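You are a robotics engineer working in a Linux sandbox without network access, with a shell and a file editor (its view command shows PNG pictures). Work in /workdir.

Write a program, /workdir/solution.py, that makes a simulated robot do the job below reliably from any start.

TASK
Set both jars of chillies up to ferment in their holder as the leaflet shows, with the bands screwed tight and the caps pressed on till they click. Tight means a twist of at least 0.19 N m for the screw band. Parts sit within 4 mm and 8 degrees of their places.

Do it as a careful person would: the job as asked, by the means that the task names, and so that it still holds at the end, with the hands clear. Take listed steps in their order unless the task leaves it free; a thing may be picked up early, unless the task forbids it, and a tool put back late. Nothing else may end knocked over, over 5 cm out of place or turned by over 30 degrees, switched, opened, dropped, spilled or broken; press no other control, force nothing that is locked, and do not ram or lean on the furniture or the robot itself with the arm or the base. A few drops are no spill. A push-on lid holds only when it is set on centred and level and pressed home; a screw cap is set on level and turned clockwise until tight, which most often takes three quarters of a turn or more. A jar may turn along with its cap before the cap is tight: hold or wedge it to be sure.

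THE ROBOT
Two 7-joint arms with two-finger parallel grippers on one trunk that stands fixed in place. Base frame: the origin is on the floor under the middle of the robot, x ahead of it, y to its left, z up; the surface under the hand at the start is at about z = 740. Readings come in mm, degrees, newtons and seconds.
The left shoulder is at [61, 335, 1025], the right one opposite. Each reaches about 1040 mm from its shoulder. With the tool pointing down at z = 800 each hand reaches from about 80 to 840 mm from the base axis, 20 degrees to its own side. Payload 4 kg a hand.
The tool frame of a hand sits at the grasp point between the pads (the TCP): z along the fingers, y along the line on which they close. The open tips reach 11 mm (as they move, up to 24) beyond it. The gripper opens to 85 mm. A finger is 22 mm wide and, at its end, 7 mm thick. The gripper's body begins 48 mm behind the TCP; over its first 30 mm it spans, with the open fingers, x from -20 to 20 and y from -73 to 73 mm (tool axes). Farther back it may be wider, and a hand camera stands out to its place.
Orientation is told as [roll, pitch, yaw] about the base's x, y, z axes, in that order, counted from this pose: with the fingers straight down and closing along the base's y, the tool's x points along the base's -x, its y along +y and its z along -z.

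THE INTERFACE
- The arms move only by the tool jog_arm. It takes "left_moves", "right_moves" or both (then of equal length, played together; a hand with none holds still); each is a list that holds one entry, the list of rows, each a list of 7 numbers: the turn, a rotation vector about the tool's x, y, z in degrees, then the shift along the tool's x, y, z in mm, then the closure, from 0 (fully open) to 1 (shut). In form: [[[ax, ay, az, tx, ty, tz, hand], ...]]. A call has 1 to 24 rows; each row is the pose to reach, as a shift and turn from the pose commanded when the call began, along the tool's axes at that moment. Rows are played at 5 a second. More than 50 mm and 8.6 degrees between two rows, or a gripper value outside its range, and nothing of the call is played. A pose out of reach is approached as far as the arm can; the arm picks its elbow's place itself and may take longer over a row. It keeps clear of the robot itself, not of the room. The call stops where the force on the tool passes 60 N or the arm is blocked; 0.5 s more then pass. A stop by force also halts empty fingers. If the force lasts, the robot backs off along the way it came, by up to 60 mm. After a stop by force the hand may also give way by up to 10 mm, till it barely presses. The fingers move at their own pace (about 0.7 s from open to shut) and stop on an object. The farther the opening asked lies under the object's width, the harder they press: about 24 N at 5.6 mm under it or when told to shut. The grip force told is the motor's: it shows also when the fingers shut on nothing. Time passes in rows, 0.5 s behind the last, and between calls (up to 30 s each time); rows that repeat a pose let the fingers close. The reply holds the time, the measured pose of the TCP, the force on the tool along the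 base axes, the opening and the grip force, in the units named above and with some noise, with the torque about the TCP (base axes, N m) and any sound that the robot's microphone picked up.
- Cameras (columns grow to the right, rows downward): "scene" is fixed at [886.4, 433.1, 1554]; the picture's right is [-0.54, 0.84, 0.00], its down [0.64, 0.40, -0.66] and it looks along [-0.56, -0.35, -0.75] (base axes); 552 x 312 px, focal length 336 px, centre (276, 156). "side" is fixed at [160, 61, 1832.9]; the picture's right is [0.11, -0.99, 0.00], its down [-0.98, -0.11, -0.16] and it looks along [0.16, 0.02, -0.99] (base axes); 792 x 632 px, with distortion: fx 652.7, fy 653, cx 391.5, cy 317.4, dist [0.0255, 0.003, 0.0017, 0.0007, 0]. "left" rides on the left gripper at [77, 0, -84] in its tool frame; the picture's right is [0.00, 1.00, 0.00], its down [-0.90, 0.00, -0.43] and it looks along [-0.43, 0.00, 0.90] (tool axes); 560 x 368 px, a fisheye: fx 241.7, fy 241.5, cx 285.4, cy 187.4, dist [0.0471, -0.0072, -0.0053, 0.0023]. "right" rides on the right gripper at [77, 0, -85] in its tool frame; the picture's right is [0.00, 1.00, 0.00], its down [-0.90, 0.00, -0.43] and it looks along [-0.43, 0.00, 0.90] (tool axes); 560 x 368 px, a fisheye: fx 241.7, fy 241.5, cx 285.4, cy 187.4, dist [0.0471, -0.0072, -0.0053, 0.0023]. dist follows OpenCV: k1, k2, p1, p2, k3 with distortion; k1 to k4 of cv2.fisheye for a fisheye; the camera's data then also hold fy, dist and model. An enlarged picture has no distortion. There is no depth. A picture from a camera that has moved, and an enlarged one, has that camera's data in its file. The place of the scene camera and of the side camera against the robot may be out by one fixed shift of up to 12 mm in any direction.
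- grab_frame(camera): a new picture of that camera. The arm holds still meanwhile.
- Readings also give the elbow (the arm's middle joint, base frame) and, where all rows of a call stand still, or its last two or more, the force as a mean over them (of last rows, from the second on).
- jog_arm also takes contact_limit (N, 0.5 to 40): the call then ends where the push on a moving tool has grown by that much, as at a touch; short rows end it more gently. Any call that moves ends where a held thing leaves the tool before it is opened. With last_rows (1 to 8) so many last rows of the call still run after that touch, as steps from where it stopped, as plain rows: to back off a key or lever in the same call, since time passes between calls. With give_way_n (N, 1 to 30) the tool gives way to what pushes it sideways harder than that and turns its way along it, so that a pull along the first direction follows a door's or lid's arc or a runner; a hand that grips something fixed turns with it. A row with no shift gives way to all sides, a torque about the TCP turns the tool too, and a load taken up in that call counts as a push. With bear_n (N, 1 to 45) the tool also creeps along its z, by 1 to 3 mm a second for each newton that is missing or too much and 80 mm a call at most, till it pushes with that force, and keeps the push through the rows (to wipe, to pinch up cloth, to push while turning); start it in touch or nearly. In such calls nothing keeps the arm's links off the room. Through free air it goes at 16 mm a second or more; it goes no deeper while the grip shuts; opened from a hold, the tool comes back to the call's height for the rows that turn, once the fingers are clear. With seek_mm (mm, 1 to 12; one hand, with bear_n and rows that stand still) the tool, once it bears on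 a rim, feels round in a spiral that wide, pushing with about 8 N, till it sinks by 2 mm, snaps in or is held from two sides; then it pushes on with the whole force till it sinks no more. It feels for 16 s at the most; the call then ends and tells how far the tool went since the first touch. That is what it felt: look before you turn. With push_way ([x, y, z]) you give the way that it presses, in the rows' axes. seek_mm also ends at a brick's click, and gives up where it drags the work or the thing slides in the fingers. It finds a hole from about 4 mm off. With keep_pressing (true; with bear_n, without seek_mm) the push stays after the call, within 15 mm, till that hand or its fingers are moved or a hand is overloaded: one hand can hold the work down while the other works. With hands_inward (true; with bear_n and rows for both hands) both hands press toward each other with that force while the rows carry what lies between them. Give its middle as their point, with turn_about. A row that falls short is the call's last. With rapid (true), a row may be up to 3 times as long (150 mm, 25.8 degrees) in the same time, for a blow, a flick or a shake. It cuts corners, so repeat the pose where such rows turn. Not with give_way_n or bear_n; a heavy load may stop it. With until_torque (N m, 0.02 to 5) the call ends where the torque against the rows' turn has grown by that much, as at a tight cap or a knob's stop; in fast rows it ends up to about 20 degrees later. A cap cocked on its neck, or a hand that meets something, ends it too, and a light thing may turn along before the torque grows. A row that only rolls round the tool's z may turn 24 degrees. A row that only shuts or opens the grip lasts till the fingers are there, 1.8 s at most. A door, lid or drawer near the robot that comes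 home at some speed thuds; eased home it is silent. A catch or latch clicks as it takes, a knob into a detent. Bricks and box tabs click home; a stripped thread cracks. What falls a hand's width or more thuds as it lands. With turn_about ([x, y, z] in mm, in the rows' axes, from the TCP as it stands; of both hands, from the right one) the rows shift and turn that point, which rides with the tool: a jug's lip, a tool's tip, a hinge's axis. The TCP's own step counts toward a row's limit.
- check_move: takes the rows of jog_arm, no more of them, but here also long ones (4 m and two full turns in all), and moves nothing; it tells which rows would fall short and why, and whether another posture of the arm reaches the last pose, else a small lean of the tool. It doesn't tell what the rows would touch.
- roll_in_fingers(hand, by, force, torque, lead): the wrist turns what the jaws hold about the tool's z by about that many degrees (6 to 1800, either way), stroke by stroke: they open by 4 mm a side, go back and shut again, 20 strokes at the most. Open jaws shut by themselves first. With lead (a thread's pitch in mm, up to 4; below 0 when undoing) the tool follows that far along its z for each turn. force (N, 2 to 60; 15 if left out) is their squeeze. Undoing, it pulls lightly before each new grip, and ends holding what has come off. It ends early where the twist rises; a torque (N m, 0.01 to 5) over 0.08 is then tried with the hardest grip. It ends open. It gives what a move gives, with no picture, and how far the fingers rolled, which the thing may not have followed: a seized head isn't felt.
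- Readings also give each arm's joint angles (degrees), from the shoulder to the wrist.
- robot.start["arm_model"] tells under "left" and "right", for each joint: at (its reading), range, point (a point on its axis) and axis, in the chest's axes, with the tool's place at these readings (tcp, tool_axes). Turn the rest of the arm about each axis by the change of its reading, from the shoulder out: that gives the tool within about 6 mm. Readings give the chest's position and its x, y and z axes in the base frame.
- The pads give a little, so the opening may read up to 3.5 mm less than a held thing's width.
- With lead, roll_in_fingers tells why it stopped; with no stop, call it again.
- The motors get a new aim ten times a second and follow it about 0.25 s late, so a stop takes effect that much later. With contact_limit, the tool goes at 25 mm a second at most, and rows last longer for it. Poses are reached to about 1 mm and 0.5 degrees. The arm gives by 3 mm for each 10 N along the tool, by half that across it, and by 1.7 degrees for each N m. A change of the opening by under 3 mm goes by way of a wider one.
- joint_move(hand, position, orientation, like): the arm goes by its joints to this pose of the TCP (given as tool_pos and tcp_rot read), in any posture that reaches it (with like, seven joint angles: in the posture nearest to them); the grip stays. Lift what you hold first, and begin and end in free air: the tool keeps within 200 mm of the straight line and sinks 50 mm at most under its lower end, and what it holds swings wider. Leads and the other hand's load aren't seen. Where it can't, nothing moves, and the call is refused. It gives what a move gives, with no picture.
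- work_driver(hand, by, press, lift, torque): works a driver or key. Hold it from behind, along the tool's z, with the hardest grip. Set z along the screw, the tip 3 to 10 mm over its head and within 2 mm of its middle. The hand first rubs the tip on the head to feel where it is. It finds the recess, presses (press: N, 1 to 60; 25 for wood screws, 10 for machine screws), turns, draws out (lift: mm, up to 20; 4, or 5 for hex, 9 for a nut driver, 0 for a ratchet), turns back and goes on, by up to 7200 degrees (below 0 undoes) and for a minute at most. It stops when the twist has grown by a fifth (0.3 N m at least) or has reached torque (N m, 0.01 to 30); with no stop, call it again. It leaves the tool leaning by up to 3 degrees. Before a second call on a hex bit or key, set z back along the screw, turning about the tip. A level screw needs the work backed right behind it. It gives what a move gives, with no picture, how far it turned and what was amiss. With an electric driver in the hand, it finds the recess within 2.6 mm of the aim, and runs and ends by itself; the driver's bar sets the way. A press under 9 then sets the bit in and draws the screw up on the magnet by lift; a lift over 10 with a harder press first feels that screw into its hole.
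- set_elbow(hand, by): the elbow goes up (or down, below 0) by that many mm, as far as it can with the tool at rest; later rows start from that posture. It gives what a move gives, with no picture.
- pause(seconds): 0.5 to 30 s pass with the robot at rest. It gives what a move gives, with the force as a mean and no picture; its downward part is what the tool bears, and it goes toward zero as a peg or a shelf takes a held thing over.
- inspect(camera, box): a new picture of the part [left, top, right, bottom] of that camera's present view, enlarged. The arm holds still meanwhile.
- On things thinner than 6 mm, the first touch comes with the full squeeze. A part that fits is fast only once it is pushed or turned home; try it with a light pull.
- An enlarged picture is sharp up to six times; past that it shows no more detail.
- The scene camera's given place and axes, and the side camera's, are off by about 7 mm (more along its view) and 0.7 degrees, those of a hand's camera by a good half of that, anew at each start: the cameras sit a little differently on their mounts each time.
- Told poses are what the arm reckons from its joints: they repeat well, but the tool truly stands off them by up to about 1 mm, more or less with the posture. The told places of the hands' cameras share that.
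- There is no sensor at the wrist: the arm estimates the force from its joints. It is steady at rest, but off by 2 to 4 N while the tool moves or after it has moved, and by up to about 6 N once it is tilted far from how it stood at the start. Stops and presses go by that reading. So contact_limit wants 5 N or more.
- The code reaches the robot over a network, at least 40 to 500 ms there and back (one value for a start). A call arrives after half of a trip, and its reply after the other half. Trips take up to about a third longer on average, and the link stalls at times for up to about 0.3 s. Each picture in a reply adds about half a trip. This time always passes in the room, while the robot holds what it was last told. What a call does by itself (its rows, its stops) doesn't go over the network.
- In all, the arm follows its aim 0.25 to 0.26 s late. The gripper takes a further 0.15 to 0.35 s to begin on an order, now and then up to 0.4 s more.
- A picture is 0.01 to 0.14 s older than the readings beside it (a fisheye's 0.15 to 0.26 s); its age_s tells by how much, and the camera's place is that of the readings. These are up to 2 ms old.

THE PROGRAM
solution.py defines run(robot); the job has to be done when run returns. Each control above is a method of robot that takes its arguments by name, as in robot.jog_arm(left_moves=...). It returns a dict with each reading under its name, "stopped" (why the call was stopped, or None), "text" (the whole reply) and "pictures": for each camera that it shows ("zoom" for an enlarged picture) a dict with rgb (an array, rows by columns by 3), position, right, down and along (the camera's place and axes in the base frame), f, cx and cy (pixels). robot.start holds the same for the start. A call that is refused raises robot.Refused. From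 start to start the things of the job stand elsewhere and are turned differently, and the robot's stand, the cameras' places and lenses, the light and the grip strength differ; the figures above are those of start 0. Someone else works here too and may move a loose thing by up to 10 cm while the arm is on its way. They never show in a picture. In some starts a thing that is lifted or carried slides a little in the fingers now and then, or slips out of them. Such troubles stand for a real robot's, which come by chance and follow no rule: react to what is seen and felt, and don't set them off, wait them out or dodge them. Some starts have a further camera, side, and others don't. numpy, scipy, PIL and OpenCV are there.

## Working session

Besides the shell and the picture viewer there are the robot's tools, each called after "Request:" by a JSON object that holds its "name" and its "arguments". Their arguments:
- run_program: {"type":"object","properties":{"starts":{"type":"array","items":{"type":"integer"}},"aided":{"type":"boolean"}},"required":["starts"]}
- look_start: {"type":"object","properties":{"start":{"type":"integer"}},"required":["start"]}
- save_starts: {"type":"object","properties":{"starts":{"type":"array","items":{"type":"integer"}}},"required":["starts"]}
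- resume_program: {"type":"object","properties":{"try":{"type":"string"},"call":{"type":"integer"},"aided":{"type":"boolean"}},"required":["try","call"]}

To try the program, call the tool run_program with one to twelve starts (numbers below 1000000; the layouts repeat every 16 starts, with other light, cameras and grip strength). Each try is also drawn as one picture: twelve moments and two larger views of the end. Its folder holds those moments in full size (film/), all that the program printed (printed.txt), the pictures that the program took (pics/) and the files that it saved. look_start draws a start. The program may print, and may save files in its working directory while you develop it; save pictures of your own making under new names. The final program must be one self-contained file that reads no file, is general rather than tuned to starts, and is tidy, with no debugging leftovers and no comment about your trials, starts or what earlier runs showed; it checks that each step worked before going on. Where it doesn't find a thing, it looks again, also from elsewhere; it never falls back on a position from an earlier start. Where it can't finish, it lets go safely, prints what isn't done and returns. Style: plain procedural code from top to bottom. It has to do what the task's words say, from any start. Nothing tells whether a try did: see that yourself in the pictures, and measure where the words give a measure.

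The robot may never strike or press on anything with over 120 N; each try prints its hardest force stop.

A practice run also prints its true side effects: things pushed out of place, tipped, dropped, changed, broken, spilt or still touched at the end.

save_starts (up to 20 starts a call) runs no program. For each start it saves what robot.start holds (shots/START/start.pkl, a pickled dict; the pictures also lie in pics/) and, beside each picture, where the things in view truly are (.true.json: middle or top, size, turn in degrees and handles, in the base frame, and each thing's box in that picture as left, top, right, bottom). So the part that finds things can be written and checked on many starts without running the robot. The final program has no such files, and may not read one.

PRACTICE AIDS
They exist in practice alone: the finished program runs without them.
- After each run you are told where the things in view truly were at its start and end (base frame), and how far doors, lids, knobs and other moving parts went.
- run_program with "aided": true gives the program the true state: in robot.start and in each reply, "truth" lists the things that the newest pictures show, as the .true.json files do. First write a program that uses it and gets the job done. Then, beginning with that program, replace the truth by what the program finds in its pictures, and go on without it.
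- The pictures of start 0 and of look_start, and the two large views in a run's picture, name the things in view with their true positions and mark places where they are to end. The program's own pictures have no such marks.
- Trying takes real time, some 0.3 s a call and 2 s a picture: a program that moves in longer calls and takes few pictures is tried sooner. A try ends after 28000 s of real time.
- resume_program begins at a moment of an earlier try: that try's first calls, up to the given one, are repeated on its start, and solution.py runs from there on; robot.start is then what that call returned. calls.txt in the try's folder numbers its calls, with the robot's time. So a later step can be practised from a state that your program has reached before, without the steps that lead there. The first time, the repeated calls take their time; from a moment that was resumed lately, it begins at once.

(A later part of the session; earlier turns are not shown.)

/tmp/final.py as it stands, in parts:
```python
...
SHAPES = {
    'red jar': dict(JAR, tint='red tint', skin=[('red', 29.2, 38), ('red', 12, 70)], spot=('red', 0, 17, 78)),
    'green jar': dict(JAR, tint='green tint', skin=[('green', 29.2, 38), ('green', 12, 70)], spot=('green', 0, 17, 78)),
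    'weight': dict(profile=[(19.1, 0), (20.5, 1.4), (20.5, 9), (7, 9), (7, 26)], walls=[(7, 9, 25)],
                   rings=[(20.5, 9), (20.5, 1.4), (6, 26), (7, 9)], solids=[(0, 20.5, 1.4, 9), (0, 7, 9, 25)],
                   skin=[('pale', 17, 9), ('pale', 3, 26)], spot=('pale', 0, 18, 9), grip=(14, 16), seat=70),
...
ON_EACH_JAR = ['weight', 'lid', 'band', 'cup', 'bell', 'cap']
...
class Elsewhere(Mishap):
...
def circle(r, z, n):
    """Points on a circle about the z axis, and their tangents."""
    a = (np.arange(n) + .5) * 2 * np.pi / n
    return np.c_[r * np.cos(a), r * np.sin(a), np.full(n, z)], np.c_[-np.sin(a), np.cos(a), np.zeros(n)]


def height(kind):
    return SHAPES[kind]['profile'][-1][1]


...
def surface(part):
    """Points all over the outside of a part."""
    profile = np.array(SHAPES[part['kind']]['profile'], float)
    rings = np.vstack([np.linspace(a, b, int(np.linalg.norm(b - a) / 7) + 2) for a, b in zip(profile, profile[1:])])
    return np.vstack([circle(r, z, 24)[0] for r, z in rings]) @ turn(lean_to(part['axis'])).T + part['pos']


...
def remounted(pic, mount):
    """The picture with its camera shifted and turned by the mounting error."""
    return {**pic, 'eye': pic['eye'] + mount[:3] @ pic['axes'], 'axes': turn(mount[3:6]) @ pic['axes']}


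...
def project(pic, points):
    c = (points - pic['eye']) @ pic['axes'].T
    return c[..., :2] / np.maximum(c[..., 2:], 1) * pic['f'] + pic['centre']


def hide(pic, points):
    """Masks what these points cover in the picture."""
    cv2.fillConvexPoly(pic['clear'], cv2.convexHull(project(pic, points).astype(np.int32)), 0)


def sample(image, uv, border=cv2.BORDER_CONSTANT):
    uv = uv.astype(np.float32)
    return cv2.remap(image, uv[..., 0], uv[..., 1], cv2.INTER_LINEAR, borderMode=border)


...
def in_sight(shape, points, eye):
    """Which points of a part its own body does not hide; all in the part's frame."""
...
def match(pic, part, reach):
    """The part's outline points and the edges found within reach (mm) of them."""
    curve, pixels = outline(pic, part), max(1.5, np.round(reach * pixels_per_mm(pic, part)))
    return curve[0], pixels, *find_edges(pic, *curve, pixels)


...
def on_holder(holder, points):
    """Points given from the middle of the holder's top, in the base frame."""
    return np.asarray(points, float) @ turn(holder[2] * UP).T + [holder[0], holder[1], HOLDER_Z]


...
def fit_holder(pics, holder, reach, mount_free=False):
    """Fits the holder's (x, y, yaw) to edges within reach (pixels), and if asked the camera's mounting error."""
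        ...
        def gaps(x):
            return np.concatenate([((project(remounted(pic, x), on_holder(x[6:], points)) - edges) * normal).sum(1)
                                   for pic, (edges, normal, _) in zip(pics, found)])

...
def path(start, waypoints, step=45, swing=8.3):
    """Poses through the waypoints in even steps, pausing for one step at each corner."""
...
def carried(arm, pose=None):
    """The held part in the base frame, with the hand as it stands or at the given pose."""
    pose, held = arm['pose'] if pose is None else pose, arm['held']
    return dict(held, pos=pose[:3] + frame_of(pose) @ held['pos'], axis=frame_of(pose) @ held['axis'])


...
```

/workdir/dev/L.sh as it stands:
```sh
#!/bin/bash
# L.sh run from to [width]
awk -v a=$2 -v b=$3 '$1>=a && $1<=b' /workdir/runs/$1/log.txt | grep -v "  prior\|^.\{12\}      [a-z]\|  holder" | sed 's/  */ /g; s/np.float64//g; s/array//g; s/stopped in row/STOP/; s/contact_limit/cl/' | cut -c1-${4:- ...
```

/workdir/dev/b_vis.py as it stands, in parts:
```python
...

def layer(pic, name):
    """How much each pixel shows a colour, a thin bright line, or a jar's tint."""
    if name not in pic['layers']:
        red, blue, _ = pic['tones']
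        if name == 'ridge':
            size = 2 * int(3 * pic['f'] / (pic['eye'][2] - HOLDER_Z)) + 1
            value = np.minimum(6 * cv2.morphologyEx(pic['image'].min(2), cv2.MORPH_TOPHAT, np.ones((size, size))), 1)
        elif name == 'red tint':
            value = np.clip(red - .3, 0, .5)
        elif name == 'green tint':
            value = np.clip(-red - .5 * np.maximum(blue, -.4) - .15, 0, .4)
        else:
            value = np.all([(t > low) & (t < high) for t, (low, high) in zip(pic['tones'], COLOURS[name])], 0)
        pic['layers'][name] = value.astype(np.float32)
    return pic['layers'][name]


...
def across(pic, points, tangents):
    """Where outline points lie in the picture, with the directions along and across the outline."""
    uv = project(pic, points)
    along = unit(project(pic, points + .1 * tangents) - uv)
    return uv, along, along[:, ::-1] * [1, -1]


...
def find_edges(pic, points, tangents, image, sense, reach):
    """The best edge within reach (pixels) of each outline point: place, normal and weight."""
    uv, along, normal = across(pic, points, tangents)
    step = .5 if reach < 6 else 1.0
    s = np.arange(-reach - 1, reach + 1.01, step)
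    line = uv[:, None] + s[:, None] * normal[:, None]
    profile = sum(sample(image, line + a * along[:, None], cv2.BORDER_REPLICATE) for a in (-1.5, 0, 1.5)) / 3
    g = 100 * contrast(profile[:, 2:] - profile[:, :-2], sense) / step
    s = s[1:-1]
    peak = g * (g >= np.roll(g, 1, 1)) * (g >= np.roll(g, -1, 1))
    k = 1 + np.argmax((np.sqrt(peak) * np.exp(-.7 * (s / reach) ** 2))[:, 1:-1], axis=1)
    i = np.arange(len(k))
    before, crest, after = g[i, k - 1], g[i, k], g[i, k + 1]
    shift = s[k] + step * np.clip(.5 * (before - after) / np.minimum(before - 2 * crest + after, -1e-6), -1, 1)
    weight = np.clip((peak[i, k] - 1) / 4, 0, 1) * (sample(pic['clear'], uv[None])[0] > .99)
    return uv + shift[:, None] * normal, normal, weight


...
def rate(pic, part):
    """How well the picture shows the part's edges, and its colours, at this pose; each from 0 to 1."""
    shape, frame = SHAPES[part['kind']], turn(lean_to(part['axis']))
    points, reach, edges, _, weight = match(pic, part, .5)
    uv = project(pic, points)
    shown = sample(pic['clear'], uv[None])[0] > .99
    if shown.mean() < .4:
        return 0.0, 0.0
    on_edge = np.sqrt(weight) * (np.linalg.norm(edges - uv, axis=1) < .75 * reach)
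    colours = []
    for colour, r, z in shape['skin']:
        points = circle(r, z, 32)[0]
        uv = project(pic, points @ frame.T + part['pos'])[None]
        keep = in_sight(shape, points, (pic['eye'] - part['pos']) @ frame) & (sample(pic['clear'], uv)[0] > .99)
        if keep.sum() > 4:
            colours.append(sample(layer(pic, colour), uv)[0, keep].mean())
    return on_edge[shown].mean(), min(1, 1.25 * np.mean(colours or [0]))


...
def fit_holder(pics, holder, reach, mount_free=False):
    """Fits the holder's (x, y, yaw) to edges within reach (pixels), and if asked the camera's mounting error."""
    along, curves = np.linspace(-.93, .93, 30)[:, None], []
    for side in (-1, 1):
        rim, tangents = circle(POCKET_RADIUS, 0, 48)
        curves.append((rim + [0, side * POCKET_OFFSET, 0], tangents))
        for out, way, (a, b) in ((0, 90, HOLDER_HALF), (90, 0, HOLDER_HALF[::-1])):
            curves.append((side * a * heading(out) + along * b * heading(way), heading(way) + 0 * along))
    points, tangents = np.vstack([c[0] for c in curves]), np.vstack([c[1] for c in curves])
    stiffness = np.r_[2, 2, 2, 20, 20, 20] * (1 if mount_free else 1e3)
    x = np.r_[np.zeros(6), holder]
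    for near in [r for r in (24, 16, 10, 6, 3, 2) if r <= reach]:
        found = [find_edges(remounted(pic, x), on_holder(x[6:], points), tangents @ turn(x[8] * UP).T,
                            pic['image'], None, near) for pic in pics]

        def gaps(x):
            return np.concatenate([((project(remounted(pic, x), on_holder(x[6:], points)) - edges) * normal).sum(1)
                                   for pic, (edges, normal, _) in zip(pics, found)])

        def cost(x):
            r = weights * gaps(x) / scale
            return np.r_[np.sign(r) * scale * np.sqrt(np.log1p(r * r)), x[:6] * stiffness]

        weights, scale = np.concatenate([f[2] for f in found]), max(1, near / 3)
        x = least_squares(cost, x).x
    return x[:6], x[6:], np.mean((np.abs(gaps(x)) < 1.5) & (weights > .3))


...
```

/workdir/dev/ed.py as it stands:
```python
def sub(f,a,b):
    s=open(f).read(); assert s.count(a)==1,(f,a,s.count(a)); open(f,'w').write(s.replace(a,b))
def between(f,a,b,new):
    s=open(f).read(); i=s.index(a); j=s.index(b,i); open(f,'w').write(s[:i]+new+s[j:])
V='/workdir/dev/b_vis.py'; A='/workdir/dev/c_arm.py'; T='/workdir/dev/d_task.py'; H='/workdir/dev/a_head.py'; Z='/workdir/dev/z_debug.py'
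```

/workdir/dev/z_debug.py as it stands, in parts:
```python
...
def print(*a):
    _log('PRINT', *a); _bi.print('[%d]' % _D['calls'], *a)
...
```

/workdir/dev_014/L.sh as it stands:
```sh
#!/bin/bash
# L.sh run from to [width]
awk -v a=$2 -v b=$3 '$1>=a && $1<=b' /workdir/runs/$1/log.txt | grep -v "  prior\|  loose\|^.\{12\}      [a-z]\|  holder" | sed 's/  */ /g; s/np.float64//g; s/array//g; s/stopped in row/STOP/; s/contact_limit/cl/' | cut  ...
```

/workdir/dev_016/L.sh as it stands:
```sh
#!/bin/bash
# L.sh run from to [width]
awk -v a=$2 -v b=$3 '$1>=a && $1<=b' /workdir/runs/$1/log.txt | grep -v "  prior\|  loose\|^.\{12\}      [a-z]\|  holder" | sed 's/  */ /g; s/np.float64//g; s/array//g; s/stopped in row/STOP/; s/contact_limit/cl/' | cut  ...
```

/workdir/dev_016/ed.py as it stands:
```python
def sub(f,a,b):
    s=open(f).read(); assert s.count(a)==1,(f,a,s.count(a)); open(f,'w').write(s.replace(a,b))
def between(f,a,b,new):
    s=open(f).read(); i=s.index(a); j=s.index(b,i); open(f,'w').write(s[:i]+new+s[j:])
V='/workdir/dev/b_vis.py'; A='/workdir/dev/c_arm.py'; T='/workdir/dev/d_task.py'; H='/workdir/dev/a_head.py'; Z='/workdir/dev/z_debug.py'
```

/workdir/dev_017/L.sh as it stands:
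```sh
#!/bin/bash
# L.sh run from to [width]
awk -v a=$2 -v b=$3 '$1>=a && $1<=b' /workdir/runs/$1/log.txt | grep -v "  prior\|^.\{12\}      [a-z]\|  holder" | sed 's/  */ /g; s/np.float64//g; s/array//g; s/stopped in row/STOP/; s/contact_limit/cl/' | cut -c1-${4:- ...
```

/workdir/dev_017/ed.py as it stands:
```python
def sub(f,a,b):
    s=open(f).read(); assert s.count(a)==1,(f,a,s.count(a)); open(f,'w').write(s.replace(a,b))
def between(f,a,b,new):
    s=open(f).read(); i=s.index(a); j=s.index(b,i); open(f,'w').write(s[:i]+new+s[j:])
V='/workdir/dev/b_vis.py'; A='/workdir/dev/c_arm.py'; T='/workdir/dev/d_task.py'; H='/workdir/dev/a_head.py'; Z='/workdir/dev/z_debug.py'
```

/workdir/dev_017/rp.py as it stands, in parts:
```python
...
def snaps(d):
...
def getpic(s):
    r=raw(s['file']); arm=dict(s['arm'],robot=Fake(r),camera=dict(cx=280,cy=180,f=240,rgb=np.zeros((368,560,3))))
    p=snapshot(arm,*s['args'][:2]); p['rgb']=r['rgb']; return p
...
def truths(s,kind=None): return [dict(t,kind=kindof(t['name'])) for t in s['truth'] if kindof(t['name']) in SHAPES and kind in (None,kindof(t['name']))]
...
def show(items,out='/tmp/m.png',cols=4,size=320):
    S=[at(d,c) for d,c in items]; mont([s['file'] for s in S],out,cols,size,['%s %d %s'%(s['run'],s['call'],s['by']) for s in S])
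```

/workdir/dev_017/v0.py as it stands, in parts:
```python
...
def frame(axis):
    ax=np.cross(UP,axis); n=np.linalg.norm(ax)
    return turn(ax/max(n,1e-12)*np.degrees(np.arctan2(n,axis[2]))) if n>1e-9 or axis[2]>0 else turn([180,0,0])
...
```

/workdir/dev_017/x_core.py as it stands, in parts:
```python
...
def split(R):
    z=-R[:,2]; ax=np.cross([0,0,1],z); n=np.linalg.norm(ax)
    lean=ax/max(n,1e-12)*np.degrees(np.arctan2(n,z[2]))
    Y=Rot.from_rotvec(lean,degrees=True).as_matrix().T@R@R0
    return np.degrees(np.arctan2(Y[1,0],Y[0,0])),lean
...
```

```bash
cd /workdir; python3 - <<'E'
exec(open('/workdir/dev/rp.py').read())
S=snaps('022_start136')
last={}
for s in S:
    for t in truths(s):
        if t['kind'] in('lid','red jar','cap'):
            k=t['name']+str(t.get('id',''))
            if s['call']<200 and (t['centre'][1]>0): 
                p=(t['name'],t['centre'],t.get('tilt'))
                if str(p) not in last: print(s['call'],p); last[str(p)]=1
print([ (s['call'],s['by']) for s in S if 95<s['call']<120])
show([('022_start136',c) for c in (109,110,198,214)],cols=2,size=480)
E
grep -n "^10[3-6]\b" runs/022_start136/calls.txt | cut -c1-300; sed -n 103,107p runs/022_start136/calls.txt | cut -c1-400
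```

```text
4 ('red chilli jar', [405.0, 380.0, 800.0], 0)
4 ('grommet lid', [413.0, 262.0, 762.0], 0)
4 ('airlock cap', [375.0, 59.0, 756.0], 0)
109 ('red chilli jar', [415.0, 301.0, 800.0], 0)
109 ('grommet lid', [358.0, 91.0, 765.0], 135)
109 ('airlock cap', [372.0, 52.0, 756.0], 0)
124 ('red chilli jar', [432.0, 65.0, 868.0], 0)
131 ('red chilli jar', [470.0, 65.0, 812.0], 0)
150 ('red chilli jar', [471.0, 65.0, 812.0], 0)
[(97, 'measure'), (98, 'look_round'), (101, 'take'), (109, 'look_round'), (110, 'measure'), (111, 'measure'), (112, 'measure'), (115, 'measure'), (116, 'look_round'), (119, 'take')]
103:103 156.9 s jog_arm
104:104 157.8 s jog_arm
105:105 160.6 s jog_arm
106:106 161.7 s jog_arm
103 156.9 s jog_arm
104 157.8 s jog_arm
105 160.6 s jog_arm
106 161.7 s jog_arm
107 162.7 s jog_arm
```

View /tmp/m.png

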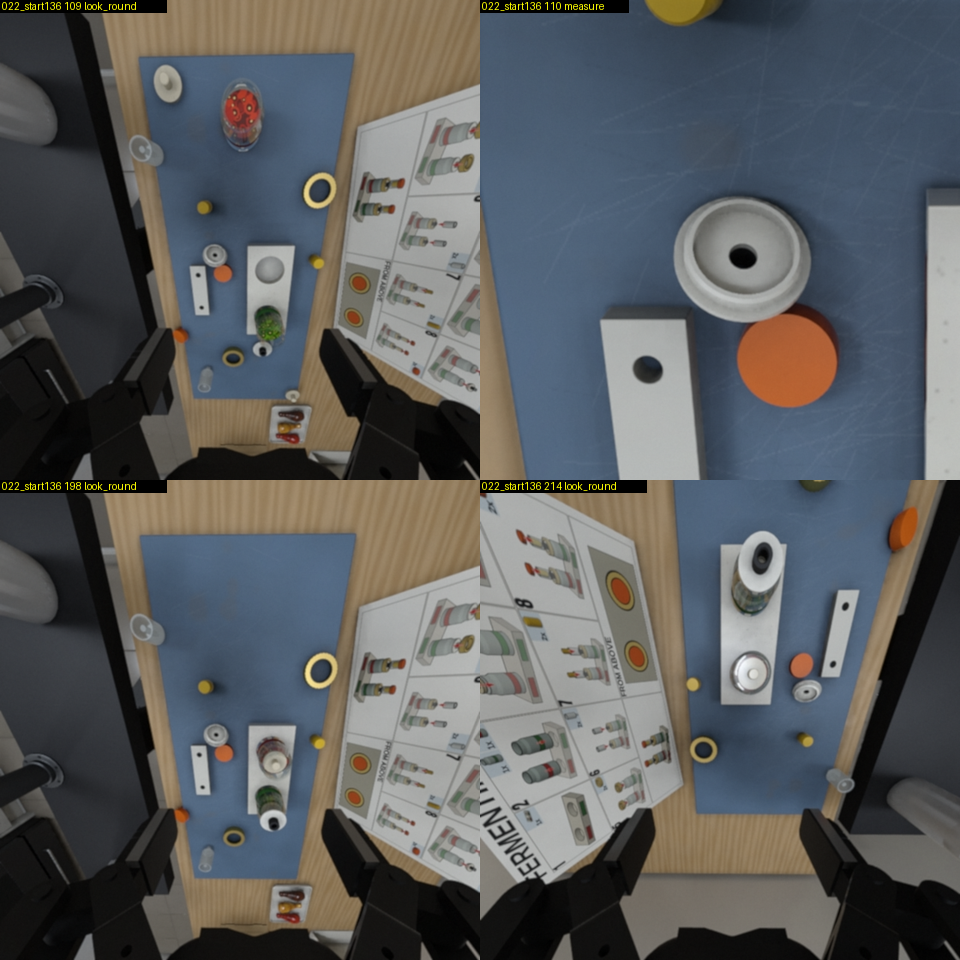

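```bash
cd /workdir; dev/L.sh 016_start113 76 86 150; echo ...; dev/L.sh 016_start115 114 126 150; echo ...; dev/L.sh 016_start123 329 340 150
```

```text
 76 119.5 mv r [ 469.3 -281.7 814.6 -269.9 -0. 0.1] e F [-0.3, 0.7, -0.6] Tz 0.12 w 57.7 
 77 120.5 mv r [ 468.8 -281.3 844.1 -269.9 -0. 0.1] e [-0.3 0.1 -0.2] F [-0.1, 0.7, -1.2] Tz -0.05 w 57.7 
 78 124.2 PRINT green jar: the green jar slipped out of the fingers
 79 125.4 mv r [ 481.6 -49. 922.2 -182. -0.3 -0.2] e [ 0.3 -0.6 0.1] F [-0.3, -0.4, -0.7] Tz 0.05 w 0.0 
 80 129.3 mv r [ 470. -107.1 1079.6 -269.8 -0.1 -0.1] e [ 0.3 0.3 -0.1] F [0.0, 1.1, -0.3] Tz 0.05 w 0.0 
 81 129.3 loose 13 of 14 cpu 1.3
 82 132.8 mv r [ 470.6 -307.5 1079.2 -269.8 -0.1 -0.1] e [-0.3 -0.1 -0.5] F [1.9, 1.0, -0.6] Tz 0.07 w 0.0 
 83 132.8 loose 13 of 14 cpu 1.7
 84 136.4 mv r [ 299.3 -439.2 1079.7 -270.1 0.1 -0.2] e [-0.7 0.8 -0.3] F [0.5, 0.5, 1.4] Tz 0.15 w 0.0 
 85 139.0 mv l [ 468.7 126.9 1079.3 -90. 0. -0. ] e [ 0.3 -0.7 -0.4] F [-0.3, 1.2, -0.4] Tz 0.29 w 85.1 
 86 139.0 loose 13 of 14 cpu 1.2
...
 114 174.4 mv l [601.9 349.3 789.7 -60.2 0.2 0.3] e [-0.2 0.3 -0.2] F [-0.2, -0.4, 0.5] Tz 0.07 w 32.3 {'cl': 8} 
 115 175.8 mv l [601.9 349.2 790. -60.2 0.1 0.3] e F [-0.1, -1.2, 0.2] Tz 0.06 w 13.9 
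 116 176.8 PRINT red jar: the weight slipped out of the fingers
 118 178.8 mv l [601.9 349. 858.3 -60.2 0.1 0.3] e [-0.3 -0.1 -1.7] F [1.1, 0.5, -2.0] Tz -0.02 w 0.0 
 118 178.8 mv l [601.9 349. 858.3 -60.2 0.1 0.3] e [-0.3 -0.1 -1.7] F [1.1, 0.5, -2.0] Tz -0.02 w 0.0 
 119 182.3 mv l [ 298.1 439.6 1079.7 -60.1 0. -0.1] e [-1.9 -0.4 -0.3] F [-0.3, -0.7, -0.6] Tz 0.02 w 0.0 
 120 182.3 grasp (([ 531. , -240.5, 784.5, -270.3, 28.2, -0.2, 0. ]), 32) cpu 0.2
 121 186.2 mv r [ 531.8 -266.9 857.8 -270.6 28.1 -0.3] e [ 1. -0.4 -0.2] F [-1.3, 1.3, -1.9] Tz -0.23 w 32.3 
 122 186.2 MEAS weight 0.91 tilt 28 -> e 0.96 c 1.00 weight [ 529.9 -221.5 749.8] tilt 28.3 score 0.93 | err [-0.2 0.3 1.2] tilt 28 yaw 43.0
 124 186.2 MEAS weight 0.59 tilt 1 -> e 0.47 c 1.00 weight [ 577.9 -265.5 739. ] tilt 0.9 score 0.47 | err [ 47.8 -37.3 -8. ] tilt 28 yaw 43.0
 125 186.2 MEAS weight 0.56 tilt 29 -> e 0.50 c 1.00 weight [ 663.1 -319. 740. ] tilt 0.2 score 0.50 | err [133. -91. -7.] tilt 28 yaw 43.0
 126 186.2 MEAS weight 0.55 tilt 0 -> e 0.49 c 1.00 weight [ 570. -291.5 740.8] tilt 1.2 score 0.49 | err [ 39.7 -63.5 -6.2] tilt 28 yaw 43.0
 126 186.2 loose 11 of 12 cpu 1.9
 126 186.2 CLOSE weight [ 529.9 -221.6 749.8] tilt 28.3 score 0.96 | err [-0.2 0.3 1.2] tilt 28 yaw 43.0 cpu 2.1
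...
 329 565.1 mv r [ 379.8 112.8 817.6 -164.7 0.2 -0. ] e F [-0.2, 0.0, 1.4] Tz 0.09 w 32.0 
 330 566.2 mv r [ 379.6 113.3 847.5 -164.7 0.2 -0. ] e [-0.3 -0.1 0.2] F [1.9, 0.4, 0.2] Tz -0.35 w 30.8 
 331 567.4 PRINT green jar: the cup slipped out of the fingers
 332 568.7 mv r [ 379.9 114. 921.4 -164.7 0.5 -0.3] e [-0.9 -1.4 -4.5] F [1.0, 0.9, -1.0] Tz 0.03 w 0.0 
 333 573.0 mv r [ 300.2 -440.1 1081. -164.7 -0. -0.2] e [ 0.2 -0.1 1. ] F [-0.8, 2.9, 0.7] Tz -0.17 w 0.0 
 334 573.0 grasp (([ 393. , 221.4, 817.2, -225. , 0. , -0. , 0. ]), 50) cpu 0.3
 335 577.0 mv l [ 393. 220.9 882.8 -224.8 0.2 0.1] e [ 0. -0.5 -0.3] F [-0.2, 0.1, -0.2] Tz 0.02 w 50.0 
 336 577.0 MEAS cup 0.99 tilt 0 -> e 1.00 c 1.00 cup [394.1 222.7 749.7] tilt 0.1 score 1.00 | err [ 1.1 0.6 -0.3] tilt 0 yaw -123.0
 338 577.0 MEAS cup 0.89 tilt 0 -> e 0.99 c 1.00 cup [381.6 113.1 749.3] tilt 0.1 score 0.99 | err [ 1.6 0.1 -0.7] tilt 0 yaw 60.0
 338 577.0 loose 6 of 6 cpu 3.7
 338 577.0 CLOSE cup [394.1 222.7 749.7] tilt 0.1 score 1.00 | err [ 1.1 0.6 -0.3] tilt 0 yaw -123.0 cpu 3.9
 339 577.0 grasp (([ 394.1, 222.7, 817.2, -225. , 0. , -0. , 0. ]), 50) cpu 0.3
 340 584.1 mv l [ 393.8 222.8 850.2 -224.8 0.2 0.1] e [-0.3 0.1 -0.7] F [-1.6, 0.2, 0.5] Tz -0.04 w 50.0 
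```

```bash
cd /workdir; grep -n "band\|TIGHT" runs/022_start140/log.txt | grep "=====\|TIGHT" ; awk '/===== red jar band/,/===== .* cup/' runs/022_start140/log.txt | grep "until_torque\|TIGHT\|PLACED" | sed 's/  */ /g; s/np.float64//g; s/array//g; s/stopped in row/STOP/' | cut -c1-200 | head -40
```

```text
225: 201  377.7 ===== red jar band
303: 277  559.5   TIGHT False
355: 329  691.0   TIGHT False
405: 379  820.2   TIGHT False
406: 379  820.2 ===== green jar band
473: 444  964.2   TIGHT True
 220 409.4 PLACED band [568.3 65.4 857.9] tilt 0.5 score 0.98 | err [-0.7 0.4 -0.1] tilt 0 yaw 105.0 shift [-1. -0.3 -0.1]
 235 452.1 PLACED band [569.4 64.1 852.6] tilt 0.7 score 0.97 | err [-0.5 0.1 0.6] tilt 0 yaw -45.0 shift [ 1.1 -1.3 1.1]
 241 471.9 mv l [ 564.8 67.1 888.7 -254.7 -0.3 -1.8] e [-3.4 1.4 -1.8] F [-3.4, 2.8, 35.3] Tz -0.21 w 38.1 {'until_torque': 0.3, 'bear_n': 32} 
 249 492.4 mv l [ 563.5 63.5 887.8 -254.6 -0.7 -0.9] e [-5.2 -1.4 -2. ] F [-5.1, 0.7, 34.4] Tz 0.19 w 38.8 {'until_torque': 0.3, 'bear_n': 32} 
 257 513.2 mv l [ 565. 66.9 886. -254.7 -0.5 -1.2] e [-3.9 1.4 -3.7] F [-2.5, 2.9, 33.5] Tz 0.25 w 39.4 {'until_torque': 0.3, 'bear_n': 32} 
 266 534.4 mv l [ 569.6 59.5 890.3 -255.6 -2. -1.1] e [ 1.5 -5.4 0.6] F [-4.6, -9.9, 29.3] Tz -0.02 w 37.1 {'rough': False, 'until_torque': 0.3, 'bear_n': 32} 
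 266 534.4 mv l [ 569.6 59.5 890.3 -255.6 -2. -1.1] e [ 1.5 -5.4 0.6] F [-4.6, -9.9, 29.3] Tz -0.02 w 37.1 {'until_torque': 0.3, 'bear_n': 32} 
 274 554.8 mv l [ 563.1 64.5 886.7 -254.8 -0.5 -1.2] e [-5. -0.5 -2.9] F [-7.7, 1.4, 34.3] Tz 0.01 w 39.1 {'until_torque': 0.3, 'bear_n': 32} 
 277 559.5 TIGHT False
 286 582.4 PLACED band [569.9 64. 852. ] tilt 0.7 score 0.93 | err [-0. -0. -0.] tilt 0 yaw 100.0 shift [ 1.6 -1.4 0.5]
 292 602.0 mv l [ 566.2 66.9 886.2 -254.5 -0.3 -1.1] e [-3.2 1.3 -3.2] F [-3.9, 3.9, 35.1] Tz -0.1 w 39.4 {'until_torque': 0.3, 'bear_n': 32} 
 300 622.9 mv l [ 564.3 64.5 887.8 -254.6 -0.7 -1.6] e [-4.2 -1.1 -1.9] F [-3.4, -1.2, 35.4] Tz 0.13 w 38.4 {'until_torque': 0.3, 'bear_n': 32} 
 308 643.1 mv l [ 568.1 67.7 884.3 -254.9 -0.5 -1.8] e [-1.5 2.8 -5.4] F [-1.0, 4.1, 34.2] Tz -0.19 w 39.1 {'until_torque': 0.3, 'bear_n': 32} 
 317 664.4 mv l [ 571.4 59.4 890.6 -255.6 -2.6 -1.6] e [ 2. -6.3 1. ] F [-3.7, -10.8, 30.1] Tz -0.17 w 37.7 {'rough': False, 'until_torque': 0.3, 'bear_n': 32} 
 317 664.4 mv l [ 571.4 59.4 890.6 -255.6 -2.6 -1.6] e [ 2. -6.3 1. ] F [-3.7, -10.8, 30.1] Tz -0.17 w 37.7 {'until_torque': 0.3, 'bear_n': 32} 
 326 686.2 mv l [ 570.7 65.2 889.4 -255.6 -1.5 -0.8] e [ 1.8 -1.1 -0.3] F [-6.2, -1.9, 23.3] Tz -0.34 w 37.1 {'rough': False, 'until_torque': 0.3, 'bear_n': 32} 
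 326 686.2 mv l [ 570.7 65.2 889.4 -255.6 -1.5 -0.8] e [ 1.8 -1.1 -0.3] F [-6.2, -1.9, 23.3] Tz -0.34 w 37.1 {'until_torque': 0.3, 'bear_n': 32} 
 329 691.0 TIGHT False
 338 714.3 PLACED band [570.4 64.6 851.8] tilt 0.5 score 0.92 | err [-0.5 -0.4 -0.2] tilt 0 yaw -11.0 shift [ 2.1 -0.8 0.3]
 344 734.1 mv l [ 567.5 68.2 884.5 -254.9 -0.3 -1.8] e [-1.8 1.5 -5.2] F [-1.0, 1.9, 31.6] Tz -0.08 w 40.1 {'until_torque': 0.3, 'bear_n': 32} 
 352 754.1 mv l [ 566.2 66.4 887.7 -254.6 -0.7 -2. ] e [-4.3 0.2 -2. ] F [-4.1, 0.8, 35.5] Tz 0.08 w 38.4 {'until_torque': 0.3, 'bear_n': 32} 
 360 775.0 mv l [ 565.4 66.1 888. -254.8 -0.7 -1.7] e [-3.2 -0.5 -1.9] F [-3.8, -0.2, 33.1] Tz -0.12 w 38.8 {'until_torque': 0.3, 'bear_n': 32} 
 368 794.7 mv l [ 565.5 65.6 888.1 -254.5 -0.7 -1.5] e [-4.1 -0.3 -1.5] F [-3.7, 1.5, 33.0] Tz -0.07 w 38.4 {'until_torque': 0.3, 'bear_n': 32} 
 376 815.4 mv l [ 566.2 68.5 885.2 -254.8 -0.2 -2. ] e [-2.1 2.7 -4.6] F [-2.8, 1.4, 35.7] Tz -0.1 w 39.4 {'until_torque': 0.3, 'bear_n': 32} 
 379 820.2 TIGHT False
 399 857.5 PLACED band [570. -45. 858.3] tilt 0.3 score 0.99 | err [0. 0. 0.3] tilt 0 yaw 74.0 shift [-0.5 -1.1 0.3]
 414 902.2 PLACED band [570.5 -43.5 852.9] tilt 0.4 score 0.96 | err [0.6 0.5 0.9] tilt 0 yaw -76.0 shift [0.5 1.5 1.4]
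 420 918.5 mv r [ 563.7 -41.4 889.5 -115.9 0.9 -0.8] e [1.4 1.2 2.2] F [-0.5, -2.0, 2.5] Tz -0.06 w 35.7 {'until_torque': 0.3, 'bear_n': 32} STOP 5 (right hand): the torque grew by the amount asked; t
 427 931.4 mv r [ 568.8 -44.2 890.4 -162.5 0.8 -1.9] e [ 0. -0.5 -0.2] F [4.3, -0.1, 39.9] Tz 0.04 w 37.7 {'until_torque': 0.38, 'bear_n': 38} 
 435 948.3 mv r [ 569.1 -43.9 890.9 -136.7 0.4 -1.6] e [ 0.8 -1. 0.7] F [-1.1, -1.7, 4.1] Tz 0.06 w 35.4 {'until_torque': 0.3, 'bear_n': 32} STOP 10 (right hand): the torque grew by the amount asked; 
 442 960.9 mv r [ 568.3 -44.5 891.2 -145.6 0.4 -2.2] e [-1.1 -0.8 1.2] F [-0.8, -2.1, 1.8] Tz 0.08 w 35.4 {'until_torque': 0.38, 'bear_n': 38} STOP 3 (right hand): the torque grew by the amount asked;
 444 964.2 TIGHT True
```

```bash
cd /workdir; python3 - <<'E'
exec(open('/workdir/dev/rp.py').read())
for d in sorted(glob.glob('/workdir/runs/022_*')):
    S=snaps(d)
    for jar in ('red jar','green jar'):
        out=[];last=None
        for s in S:
            T=truths(s); J=[t for t in T if t['kind']==jar]
            if not J: continue
            J=J[0]; B=[t for t in T if t['kind']=='band' and np.hypot(*(np.array(t['centre'])-J['centre'])[:2])<4 and t['centre'][2]<870]
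            if B:
                B=B[0]; k=(round((B['yaw']-J['yaw'])%360),J['yaw'],B['centre'][2])
                if k!=last: out.append((s['call'],)+k); last=k
        if out: print(os.path.basename(d)[4:],jar[0],' '.join('%d:rel%d/j%d/z%d'%o for o in out))
E
dev/L.sh 022_start140 236 252 175
```

```text
start128 r 214:rel111/j-166/z866 229:rel331/j-173/z860 263:rel258/j155/z860 294:rel257/j156/z860 312:rel258/j155/z860
start128 g 279:rel157/j-14/z866 294:rel9/j-17/z860 312:rel304/j-20/z860
start130 r 212:rel1/j-16/z866 227:rel212/j-19/z860 246:rel147/j-32/z860
start130 g 262:rel35/j79/z866 277:rel255/j73/z860 295:rel181/j66/z860
start131 r 244:rel147/j167/z866 259:rel0/j164/z860 277:rel294/j160/z860
start131 g 293:rel358/j-15/z866 308:rel210/j-18/z860 326:rel143/j-18/z860
start133 r 211:rel147/j-22/z866 226:rel8/j-27/z860 244:rel293/j-46/z860
start133 g 260:rel124/j54/z866 275:rel342/j48/z860 293:rel271/j42/z860
start135 r 219:rel195/j-79/z866 234:rel55/j-83/z860 254:rel341/j-86/z860
start135 g 270:rel336/j-53/z866 285:rel198/j-60/z861 304:rel123/j-64/z860
start136 g 247:rel97/j-19/z866 262:rel309/j-20/z860 280:rel245/j-25/z860
start137 r 208:rel18/j77/z866 223:rel231/j75/z860 242:rel164/j66/z860
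start137 g 258:rel243/j64/z866 273:rel105/j57/z860 291:rel30/j47/z860
start138 r 242:rel128/j67/z866 257:rel342/j64/z860 276:rel275/j56/z860
start138 g 292:rel325/j-105/z866 307:rel177/j-107/z860 325:rel112/j-113/z860
start139 r 223:rel238/j-47/z866 238:rel93/j-51/z860 257:rel24/j-51/z860
start139 g 273:rel349/j-29/z866 288:rel208/j-37/z860 314:rel136/j-53/z860
start140 r 220:rel120/j-15/z866 235:rel334/j-19/z860 286:rel263/j-163/z860 338:rel262/j87/z860 383:rel260/j-149/z860 414:rel261/j-150/z860 447:rel262/j-150/z860
start140 g 399:rel120/j-46/z866 414:rel337/j-53/z860 447:rel267/j-54/z860
start141 r 229:rel203/j-147/z866 244:rel55/j-152/z860 262:rel350/j-156/z860 278:rel351/j-156/z860
start141 g 278:rel37/j164/z866 293:rel257/j159/z860 311:rel183/j153/z860
 237 460.0 mv l [ 569.1 64.4 922. -160.6 -0.1 -0. ] e [-0.3 0.3 0.6] F [0.3, 0.4, 1.4] Tz -0.59 w 36.4 
 238 461.5 mv l [ 569.3 64.2 899.4 -160.6 -0.1 0.1] e [-0.1 0.1 0. ] F [-0.6, -0.2, -0.2] Tz -0.25 w 36.4 
 239 463.9 mv l [ 569.3 63.9 891.2 -160.6 -0.1 -0. ] e [-0.1 -0.2 3.8] F [-0.8, 1.3, 0.7] Tz -0.3 w 36.4 {'cl': 6} STOP 5 (left hand): the force on the tool changed by as much
 240 466.1 mv l [ 568.2 65.7 890.5 -160.6 -0.5 -1.1] e F [1.7, 1.0, 26.3] Tz -0.18 w 37.7 {'bear_n': 32} 
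 241 471.9 mv l [ 564.8 67.1 888.7 -254.7 -0.3 -1.8] e [-3.4 1.4 -1.8] F [-3.4, 2.8, 35.3] Tz -0.21 w 38.1 {'until_torque': 0.3, 'bear_n': 32} 
 242 473.4 mv l [ 567.9 67.3 889.8 -255.4 0.1 -0.1] e F [-3.6, 4.1, 11.7] Tz -0.4 w 36.0 {'bear_n': 3} 
 244 476.5 mv l [ 567.5 67.5 924.4 -255.5 0. -0.1] e [-0.4 0.2 -0.4] F [0.4, 1.7, 0.6] Tz -0.42 w 35.4 {'rough': False} 
 244 476.5 mv l [ 567.5 67.5 924.4 -255.5 0. -0.1] e [-0.4 0.2 -0.4] F [0.4, 1.7, 0.6] Tz -0.42 w 35.4 
 245 480.7 mv l [ 569.9 63.4 921.4 -160.4 0.1 0.5] e [ 0.5 -0.7 0. ] F [-0.7, 1.0, -0.2] Tz -0.34 w 35.4 
 246 482.2 mv l [ 569.2 63.8 899.1 -160.4 0.1 0.5] e [-0.2 -0.3 -0.3] F [-0.6, 1.7, 0.7] Tz -0.14 w 35.4 
 247 484.0 mv l [ 569.7 63.9 890.5 -160.4 0. 0.2] e [ 0.3 -0.2 3.1] F [-0.9, 0.8, 4.9] Tz -0.25 w 35.4 {'cl': 6} 
 248 485.8 mv l [ 568.7 64.9 889.8 -160.4 -0.5 -0.9] e F [0.9, 0.6, 29.5] Tz -0.21 w 37.7 {'bear_n': 32} 
 249 492.4 mv l [ 563.5 63.5 887.8 -254.6 -0.7 -0.9] e [-5.2 -1.4 -2. ] F [-5.1, 0.7, 34.4] Tz 0.19 w 38.8 {'until_torque': 0.3, 'bear_n': 32} 
 250 493.9 mv l [ 568. 64.2 889.9 -255.2 0.1 0.1] e F [-2.3, 2.7, 12.0] Tz -0.37 w 36.0 {'bear_n': 3} 
 252 497.0 mv l [ 567.6 63.7 924.9 -255.2 0.3 -0. ] e [-0.4 -0.5 0. ] F [-1.6, 1.7, -1.0] Tz -0.48 w 35.4 {'rough': False} 
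 252 497.0 mv l [ 567.6 63.7 924.9 -255.2 0.3 -0. ] e [-0.4 -0.5 0. ] F [-1.6, 1.7, -1.0] Tz -0.48 w 35.4 
```

```bash
cd /workdir; python3 - <<'E'
import re,glob,os
for d in sorted(glob.glob('/workdir/runs/022_*')):
    prev=None; seq=[]; lastcall=None
    for l in open(d+'/log.txt'):
        m=re.match(r'\s*(\d+)\s+\S+\s+mv (\w) \[([^\]]*)\]',l)
        if m:
            if m[1]==lastcall: continue
            lastcall=m[1]
            yaw=float(m[3].split()[3])
            if 'until_torque' in l:
                seq.append('%s%s:%d%s'%(m[2],re.search(r"'bear_n': (\d+)",l)[1],prev-yaw,'*' if 'torque grew' in l else ('L' if 'left the' in l or "'rough'" in l else '')))
            prev=yaw
        if 'TIGHT' in l: print(os.path.basename(d)[4:],' '.join(seq),l.split()[-1]); seq=[]
E
```

```text
start128 l32:84* l38:23 l32:1* l38:2* True
start128 r32:64* r38:4* True
start130 l32:70* l38:21* True
start130 r32:82* r38:5* True
start131 l32:65* l38:2* True
start131 l32:66* l38:1* True
start133 l32:86* l38:7* True
start133 l32:71* l38:6* True
start135 l32:75* l38:2* True
start135 r32:76* r38:3* True
start136 r32:64* r38:2* True
start137 l32:66* l38:8* True
start137 r32:78* r38:8* True
start138 l32:73* l38:10* True
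start138 r32:64* r38:3* True
start139 l32:69* l38:2* True
start139 r32:94 r32:6* r38:20* True
start140 l32:94 l32:94 l32:94 l32:95L l32:94 False
start140 l32:94 l32:94 l32:94 l32:95L l32:95L False
start140 l32:94 l32:94 l32:94 l32:94 l32:94 False
start140 r32:13* r38:24 r32:33* r38:7* True
start141 l32:65* l38:1* True
start141 l32:72* l38:15* True
```

```bash
cd /workdir; cat > dev/endoff.py <<'E'
import sys
exec(open('/workdir/dev/rp.py').read())
for d in sorted(glob.glob('/workdir/runs/%s_*'%sys.argv[1])):
    S=snaps(d); H=None; rows={}
    for s in S:
        for t in s['truth']:
            if t['name']=='jar holder': H=t
        if H is None: continue
        h=[H['centre'][0],H['centre'][1],H['yaw']+90]
        for t in truths(s):
            for side in (-1,1):
                p=on_holder(h,[0,55*side,0]); o=np.array(t['centre'][:2])-p[:2]
                if np.hypot(*o)<12 and abs(t['centre'][2]-(762+SHAPES[t['kind']]['seat']+height(t['kind'])/2))<7: rows[(side,t['kind'].split()[-1])]=(o,t.get('tilt'))
    for side in (-1,1):
        print(os.path.basename(d)[4:],side,' '.join('%s %.1f/%s'%(k[:3],np.hypot(*rows[(side,k)][0]),rows[(side,k)][1]) for k in ['jar']+ON_EACH_JAR if (side,k) in rows))
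E
python3 dev/endoff.py 022; grep -h "PLACED bell" runs/022_*/log.txt | sed 's/  */ /g' | cut -c1-140
```

```text
start128 -1 jar 1.0/0 wei 1.0/0 lid 0.0/0 ban 1.0/0 cup 1.4/0 bel 2.2/0 cap 1.4/0
start128 1 jar 1.4/0 wei 1.0/0 lid 1.0/0 ban 1.4/0 cup 1.0/0 bel 1.4/0 cap 1.0/0
start129 -1 
start129 1 
start130 -1 jar 0.0/0 wei 1.4/0 lid 1.4/0 ban 0.0/0 cup 1.0/0 bel 1.0/0 cap 1.0/0
start130 1 jar 1.0/0 wei 0.0/0 lid 1.0/0 ban 1.0/0 cup 1.4/0 bel 1.0/0 cap 1.4/0
start131 -1 jar 1.4/0 wei 1.4/0 lid 1.4/0 ban 1.4/0 cup 0.0/0 bel 0.0/0 cap 0.0/0
start131 1 jar 0.0/0 wei 2.2/0 lid 0.0/0 ban 0.0/0 cup 1.0/0 bel 2.0/0 cap 1.0/0
start133 -1 jar 0.0/0 wei 1.0/0 lid 0.0/0 ban 0.0/0 cup 1.0/0 bel 1.0/0 cap 1.0/0
start133 1 jar 0.0/0 wei 1.0/0 lid 1.4/0 ban 0.0/0 cup 0.0/0 bel 1.0/0 cap 0.0/0
start135 -1 jar 1.0/0 wei 1.0/0 lid 1.0/0 ban 1.0/0 cup 1.0/0 bel 4.1/0 cap 1.0/0
start135 1 jar 1.0/0 wei 0.0/0 lid 0.0/0 ban 1.0/0 cup 0.0/0 bel 0.0/0 cap 0.0/0
start136 -1 jar 1.0/0 wei 1.0/0 lid 1.0/0 ban 1.0/0 cup 1.0/0 bel 0.0/0 cap 1.0/0
start136 1 jar 1.0/0 wei 0.0/0
start137 -1 jar 0.0/0 wei 1.0/0 lid 0.0/0 ban 0.0/0 cup 1.0/0 bel 1.0/0 cap 1.0/0
start137 1 jar 1.0/0 wei 1.0/0 lid 1.0/0 ban 1.0/0 cup 1.0/0 bel 1.0/0 cap 1.0/0
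start138 -1 jar 1.0/0 wei 1.0/0 lid 1.0/0 ban 1.0/0 cup 1.0/0 bel 1.0/0 cap 1.0/0
start138 1 jar 0.0/0 wei 1.4/0 lid 1.0/0 ban 0.0/0 cup 1.0/0 bel 2.2/0 cap 1.0/0
start139 -1 jar 1.4/0 wei 1.0/0 lid 1.4/0 ban 1.4/0 cup 1.4/0 bel 2.2/0 cap 1.4/0
start139 1 jar 1.0/0 wei 1.4/0 lid 1.0/0 ban 1.0/0 cup 1.4/0 bel 1.0/0 cap 1.4/0
start140 -1 jar 0.0/0 wei 0.0/0 lid 1.0/0 ban 0.0/0 cup 1.0/0 bel 1.0/0 cap 1.0/0
start140 1 jar 1.4/0 wei 2.8/0 lid 2.2/0 ban 1.4/0 cup 2.2/0 bel 2.2/0 cap 2.2/0
start141 -1 jar 1.4/0 wei 1.0/0 lid 1.0/0 ban 1.4/0 cup 1.0/0 bel 1.0/0 cap 1.0/0
start141 1 jar 1.0/0 wei 1.0/0 lid 1.0/0 ban 1.0/0 cup 1.0/0 bel 1.0/0 cap 1.0/0
 367 593.1 PLACED bell [471.8 112.8 892.5] tilt 0.2 score 0.75 | err [-0.2 -0.1 0.5] tilt 0 yaw 30.0 shift [ 1.8 -1.5 0.5]
 403 644.9 PLACED bell [471.3 5.6 891.5] tilt 0.3 score 0.76 | err [ 0.2 -1.4 -0.5] tilt 0 yaw 177.0 shift [ 1.3 0.9 -0.5]
 350 599.9 PLACED bell [520.6 116.2 892.2] tilt 0.1 score 0.74 | err [0.6 0.2 0.2] tilt 0 yaw -16.0 shift [1.2 0.4 0.2]
 369 626.4 PLACED bell [520.9 6.3 892.1] tilt 0.1 score 0.78 | err [-0.1 0.3 0.1] tilt 0 yaw 79.0 shift [0.8 0.6 0.1]
 382 701.6 PLACED bell [518.8 213.6 892. ] tilt 0.2 score 0.75 | err [-0.2 -0.4 0. ] tilt 0 yaw 165.0 shift [-1.6 -0. 0. ]
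 401 730.2 PLACED bell [520.5 105.1 892.2] tilt 0.2 score 0.78 | err [-1.6 -0.9 0.2] tilt 0 yaw 18.0 shift [0.2 0.1 0.2]
 347 531.1 PLACED bell [571.2 213.6 891.9] tilt 0.2 score 0.82 | err [-0.8 -1.5 -0.1] tilt 0 yaw 58.0 shift [ 0.2 -0.2 -0.1]
 366 555.7 PLACED bell [570.5 104.5 891.5] tilt 0.2 score 0.81 | err [-0.5 -0.6 -0.5] tilt 0 yaw -33.0 shift [ 0.3 0.8 -0.5]
 358 572.7 PLACED bell [520.1 16.7 891.8] tilt 0.1 score 0.73 | err [-0.9 1.7 -0.2] tilt 0 yaw -30.0 shift [ 0.1 -0.2 -0.2]
 380 604.3 PLACED bell [517.4 -94.6 891.3] tilt 0.2 score 0.72 | err [ 0.3 0.5 -0.7] tilt 0 yaw -127.0 shift [-2.1 0.3 -0.7]
 316 493.9 PLACED bell [470.4 -43.8 892.1] tilt 0.1 score 0.71 | err [0.4 1.2 0.1] tilt 0 yaw 57.0 shift [0. 0.6 0.1]
 347 684.2 PLACED bell [521. 115.6 892.1] tilt 0.1 score 0.79 | err [1. 0.6 0.1] tilt 0 yaw -86.0 shift [ 1.1 -0.4 0.1]
 366 716.2 PLACED bell [520.9 5. 891.6] tilt 0.1 score 0.73 | err [-0.1 1. -0.4] tilt 0 yaw -33.0 shift [ 0.1 -0.5 -0.4]
 397 829.1 PLACED bell [518.2 62.8 892. ] tilt 0.2 score 0.75 | err [ 0.2 -0.3 0. ] tilt 0 yaw -71.0 shift [-0.8 -0.7 0. ]
 417 866.5 PLACED bell [517.8 -45.9 891.9] tilt 0.1 score 0.80 | err [-0.2 0.2 -0.1] tilt 0 yaw -166.0 shift [ 0.5 -0.2 -0.1]
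 369 656.3 PLACED bell [569.7 115.8 891.9] tilt 0.1 score 0.77 | err [-0.3 -0.2 -0.1] tilt 0 yaw 156.0 shift [ 0.5 0.1 -0.1]
 397 707.6 PLACED bell [571.7 3.3 891.1] tilt 0.2 score 0.84 | err [-0.3 0.3 -0.9] tilt 0 yaw -76.0 shift [ 2.6 -0.5 -0.9]
 506 1080.3 PLACED bell [570.9 67.6 891.8] tilt 0.1 score 0.78 | err [-1.1 0.6 -0.2] tilt 0 yaw -73.0 shift [-0.2 0.8 -0.2]
 526 1116.2 PLACED bell [570.4 -44.6 891.9] tilt 0.1 score 0.68 | err [ 0.4 0.5 -0.1] tilt 0 yaw 77.0 shift [ 0.6 0.1 -0.1]
 367 655.7 PLACED bell [520.5 211.4 891.9] tilt 0.2 score 0.79 | err [-0.5 -1.5 -0.1] tilt 0 yaw -21.0 shift [-0.1 -0.4 -0.1]
 387 688.4 PLACED bell [520. 103.8 891.7] tilt 0.3 score 0.73 | err [-0.1 -0.2 -0.3] tilt 0 yaw -123.0 shift [ 0. -0.6 -0.3]
```

```bash
cd /workdir; cp -r dev dev_022; python3 - <<'E'
exec(open('/workdir/dev/ed.py').read())
sub(V,'''    return x[:6], x[6:], np.mean((np.abs(gaps(x)) < 1.5) & (weights > .3))
''','''    shown = np.concatenate([unmasked(remounted(pic, x), on_holder(x[6:], points)) for pic in pics])
    return x[:6], x[6:], np.mean((np.abs(gaps(x)) < 1.5) & (weights > .3)) / max(shown.mean(), .3)
''')
sub(V,'''    """Fits the holder's (x, y, yaw) to edges within reach (pixels), and if asked the camera's mounting error."""
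''','''    """Fits the holder to edges within reach (pixels), and if asked the camera's mounting error too.

    Returns that error, the holder's (x, y, yaw), and the share of its visible outline that lies on edges.
    """
''')
sub(V,'''def layer(pic, name):''','''def unmasked(pic, points):
    return sample(pic['clear'], project(pic, points)[None])[0] > .99


def layer(pic, name):''')
sub(V,'''(sample(pic['clear'], uv[None])[0] > .99)
    return uv + shift''','''unmasked(pic, points)
    return uv + shift''')
sub(V,'''    uv = project(pic, points)
    shown = sample(pic['clear'], uv[None])[0] > .99
''','''    uv, shown = project(pic, points), unmasked(pic, points)
''')
sub(V,'''        points = circle(r, z, 32)[0]
        uv = project(pic, points @ frame.T + part['pos'])[None]
        keep = in_sight(shape, points, (pic['eye'] - part['pos']) @ frame) & (sample(pic['clear'], uv)[0] > .99)
        if keep.sum() > 4:
            colours.append(sample(layer(pic, colour), uv)[0, keep].mean())
''','''        ring = circle(r, z, 32)[0]
        points = ring @ frame.T + part['pos']
        keep = in_sight(shape, ring, (pic['eye'] - part['pos']) @ frame) & unmasked(pic, points)
        if keep.sum() > 4:
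            colours.append(sample(layer(pic, colour), project(pic, points[keep])[None]).mean())
''')
E
python3 - <<'E'
exec(open('/workdir/dev/rp.py').read())
res=[]
for d in sorted(glob.glob('/workdir/runs/022_*')):
    out=[]
    for s in snaps(d):
        if s['by']=='sight_target' and s['args'][1]==130 and s['call']<400:
            pic=getpic(s); w=s['world']
            for part in [carried(s['arm'])]+[p for st in w['stacks'] for p in st['parts']]: hide(pic,surface(part))
            q=fit_holder([pic],w['holder'],10)[2]
            bad=max(fit_holder([pic],w['holder']+sh,10)[2] for sh in ([0,25,0],[0,-25,0],[25,0,0],[-25,0,0]))
            out.append('%s %.2f/%.2f'%(s['arm']['held']['kind'][-3:],q,bad))
    print(os.path.basename(d)[4:],' '.join(out[:10]))
E
```

```text
start128 jar 0.98/0.49 jar 0.99/0.51 ght 1.00/0.65 ght 1.00/0.49 lid 1.01/0.52 lid 1.00/0.61
start129 jar 0.44/0.97 jar 0.51/0.98 jar 0.45/0.97 jar 0.47/0.97 jar 0.51/0.97 jar 0.46/0.96 jar 0.49/0.97 jar 0.51/0.96 jar 0.49/0.96 jar 0.49/0.95
start130 jar 0.99/0.41 jar 1.00/0.64 ght 1.00/0.69 ght 1.00/0.53 lid 1.00/0.52 lid 1.00/0.73
start131 jar 0.99/0.40 jar 0.97/0.47 jar 0.98/0.47 ght 1.00/0.57 ght 1.00/0.58 lid 1.00/0.55 lid 1.00/0.64
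start133 jar 0.99/0.39 jar 1.00/0.47 ght 1.00/0.59 ght 1.00/0.51 lid 1.00/0.59 lid 1.00/0.57
start135 jar 0.99/0.46 jar 1.00/0.51 ght 1.00/0.67 ght 1.01/0.55 lid 1.00/0.53 lid 1.00/0.64
start136 jar 0.99/0.42 jar 0.99/0.47 ght 1.00/0.61 ght 1.00/0.51 lid 1.00/0.49
start137 jar 0.99/0.43 jar 1.00/0.46 ght 1.00/0.55 ght 1.00/0.54 lid 0.99/0.55 lid 1.00/0.63
start138 jar 0.99/0.43 jar 0.99/0.46 jar 0.99/0.56 ght 1.00/0.68 ght 1.00/0.58 lid 1.00/0.63 lid 1.00/0.70
start139 jar 0.99/0.51 jar 1.00/0.51 ght 1.00/0.58 ght 1.00/0.78 lid 1.00/0.64 lid 1.00/0.59
start140 jar 0.99/0.54 jar 0.99/0.53 ght 1.00/0.59 ght 1.00/0.68 lid 1.00/0.67 lid 1.00/0.58
start141 jar 0.99/0.43 jar 0.99/0.46 ght 1.00/0.53 ght 1.00/0.46 lid 1.00/0.55 lid 1.00/0.55
```

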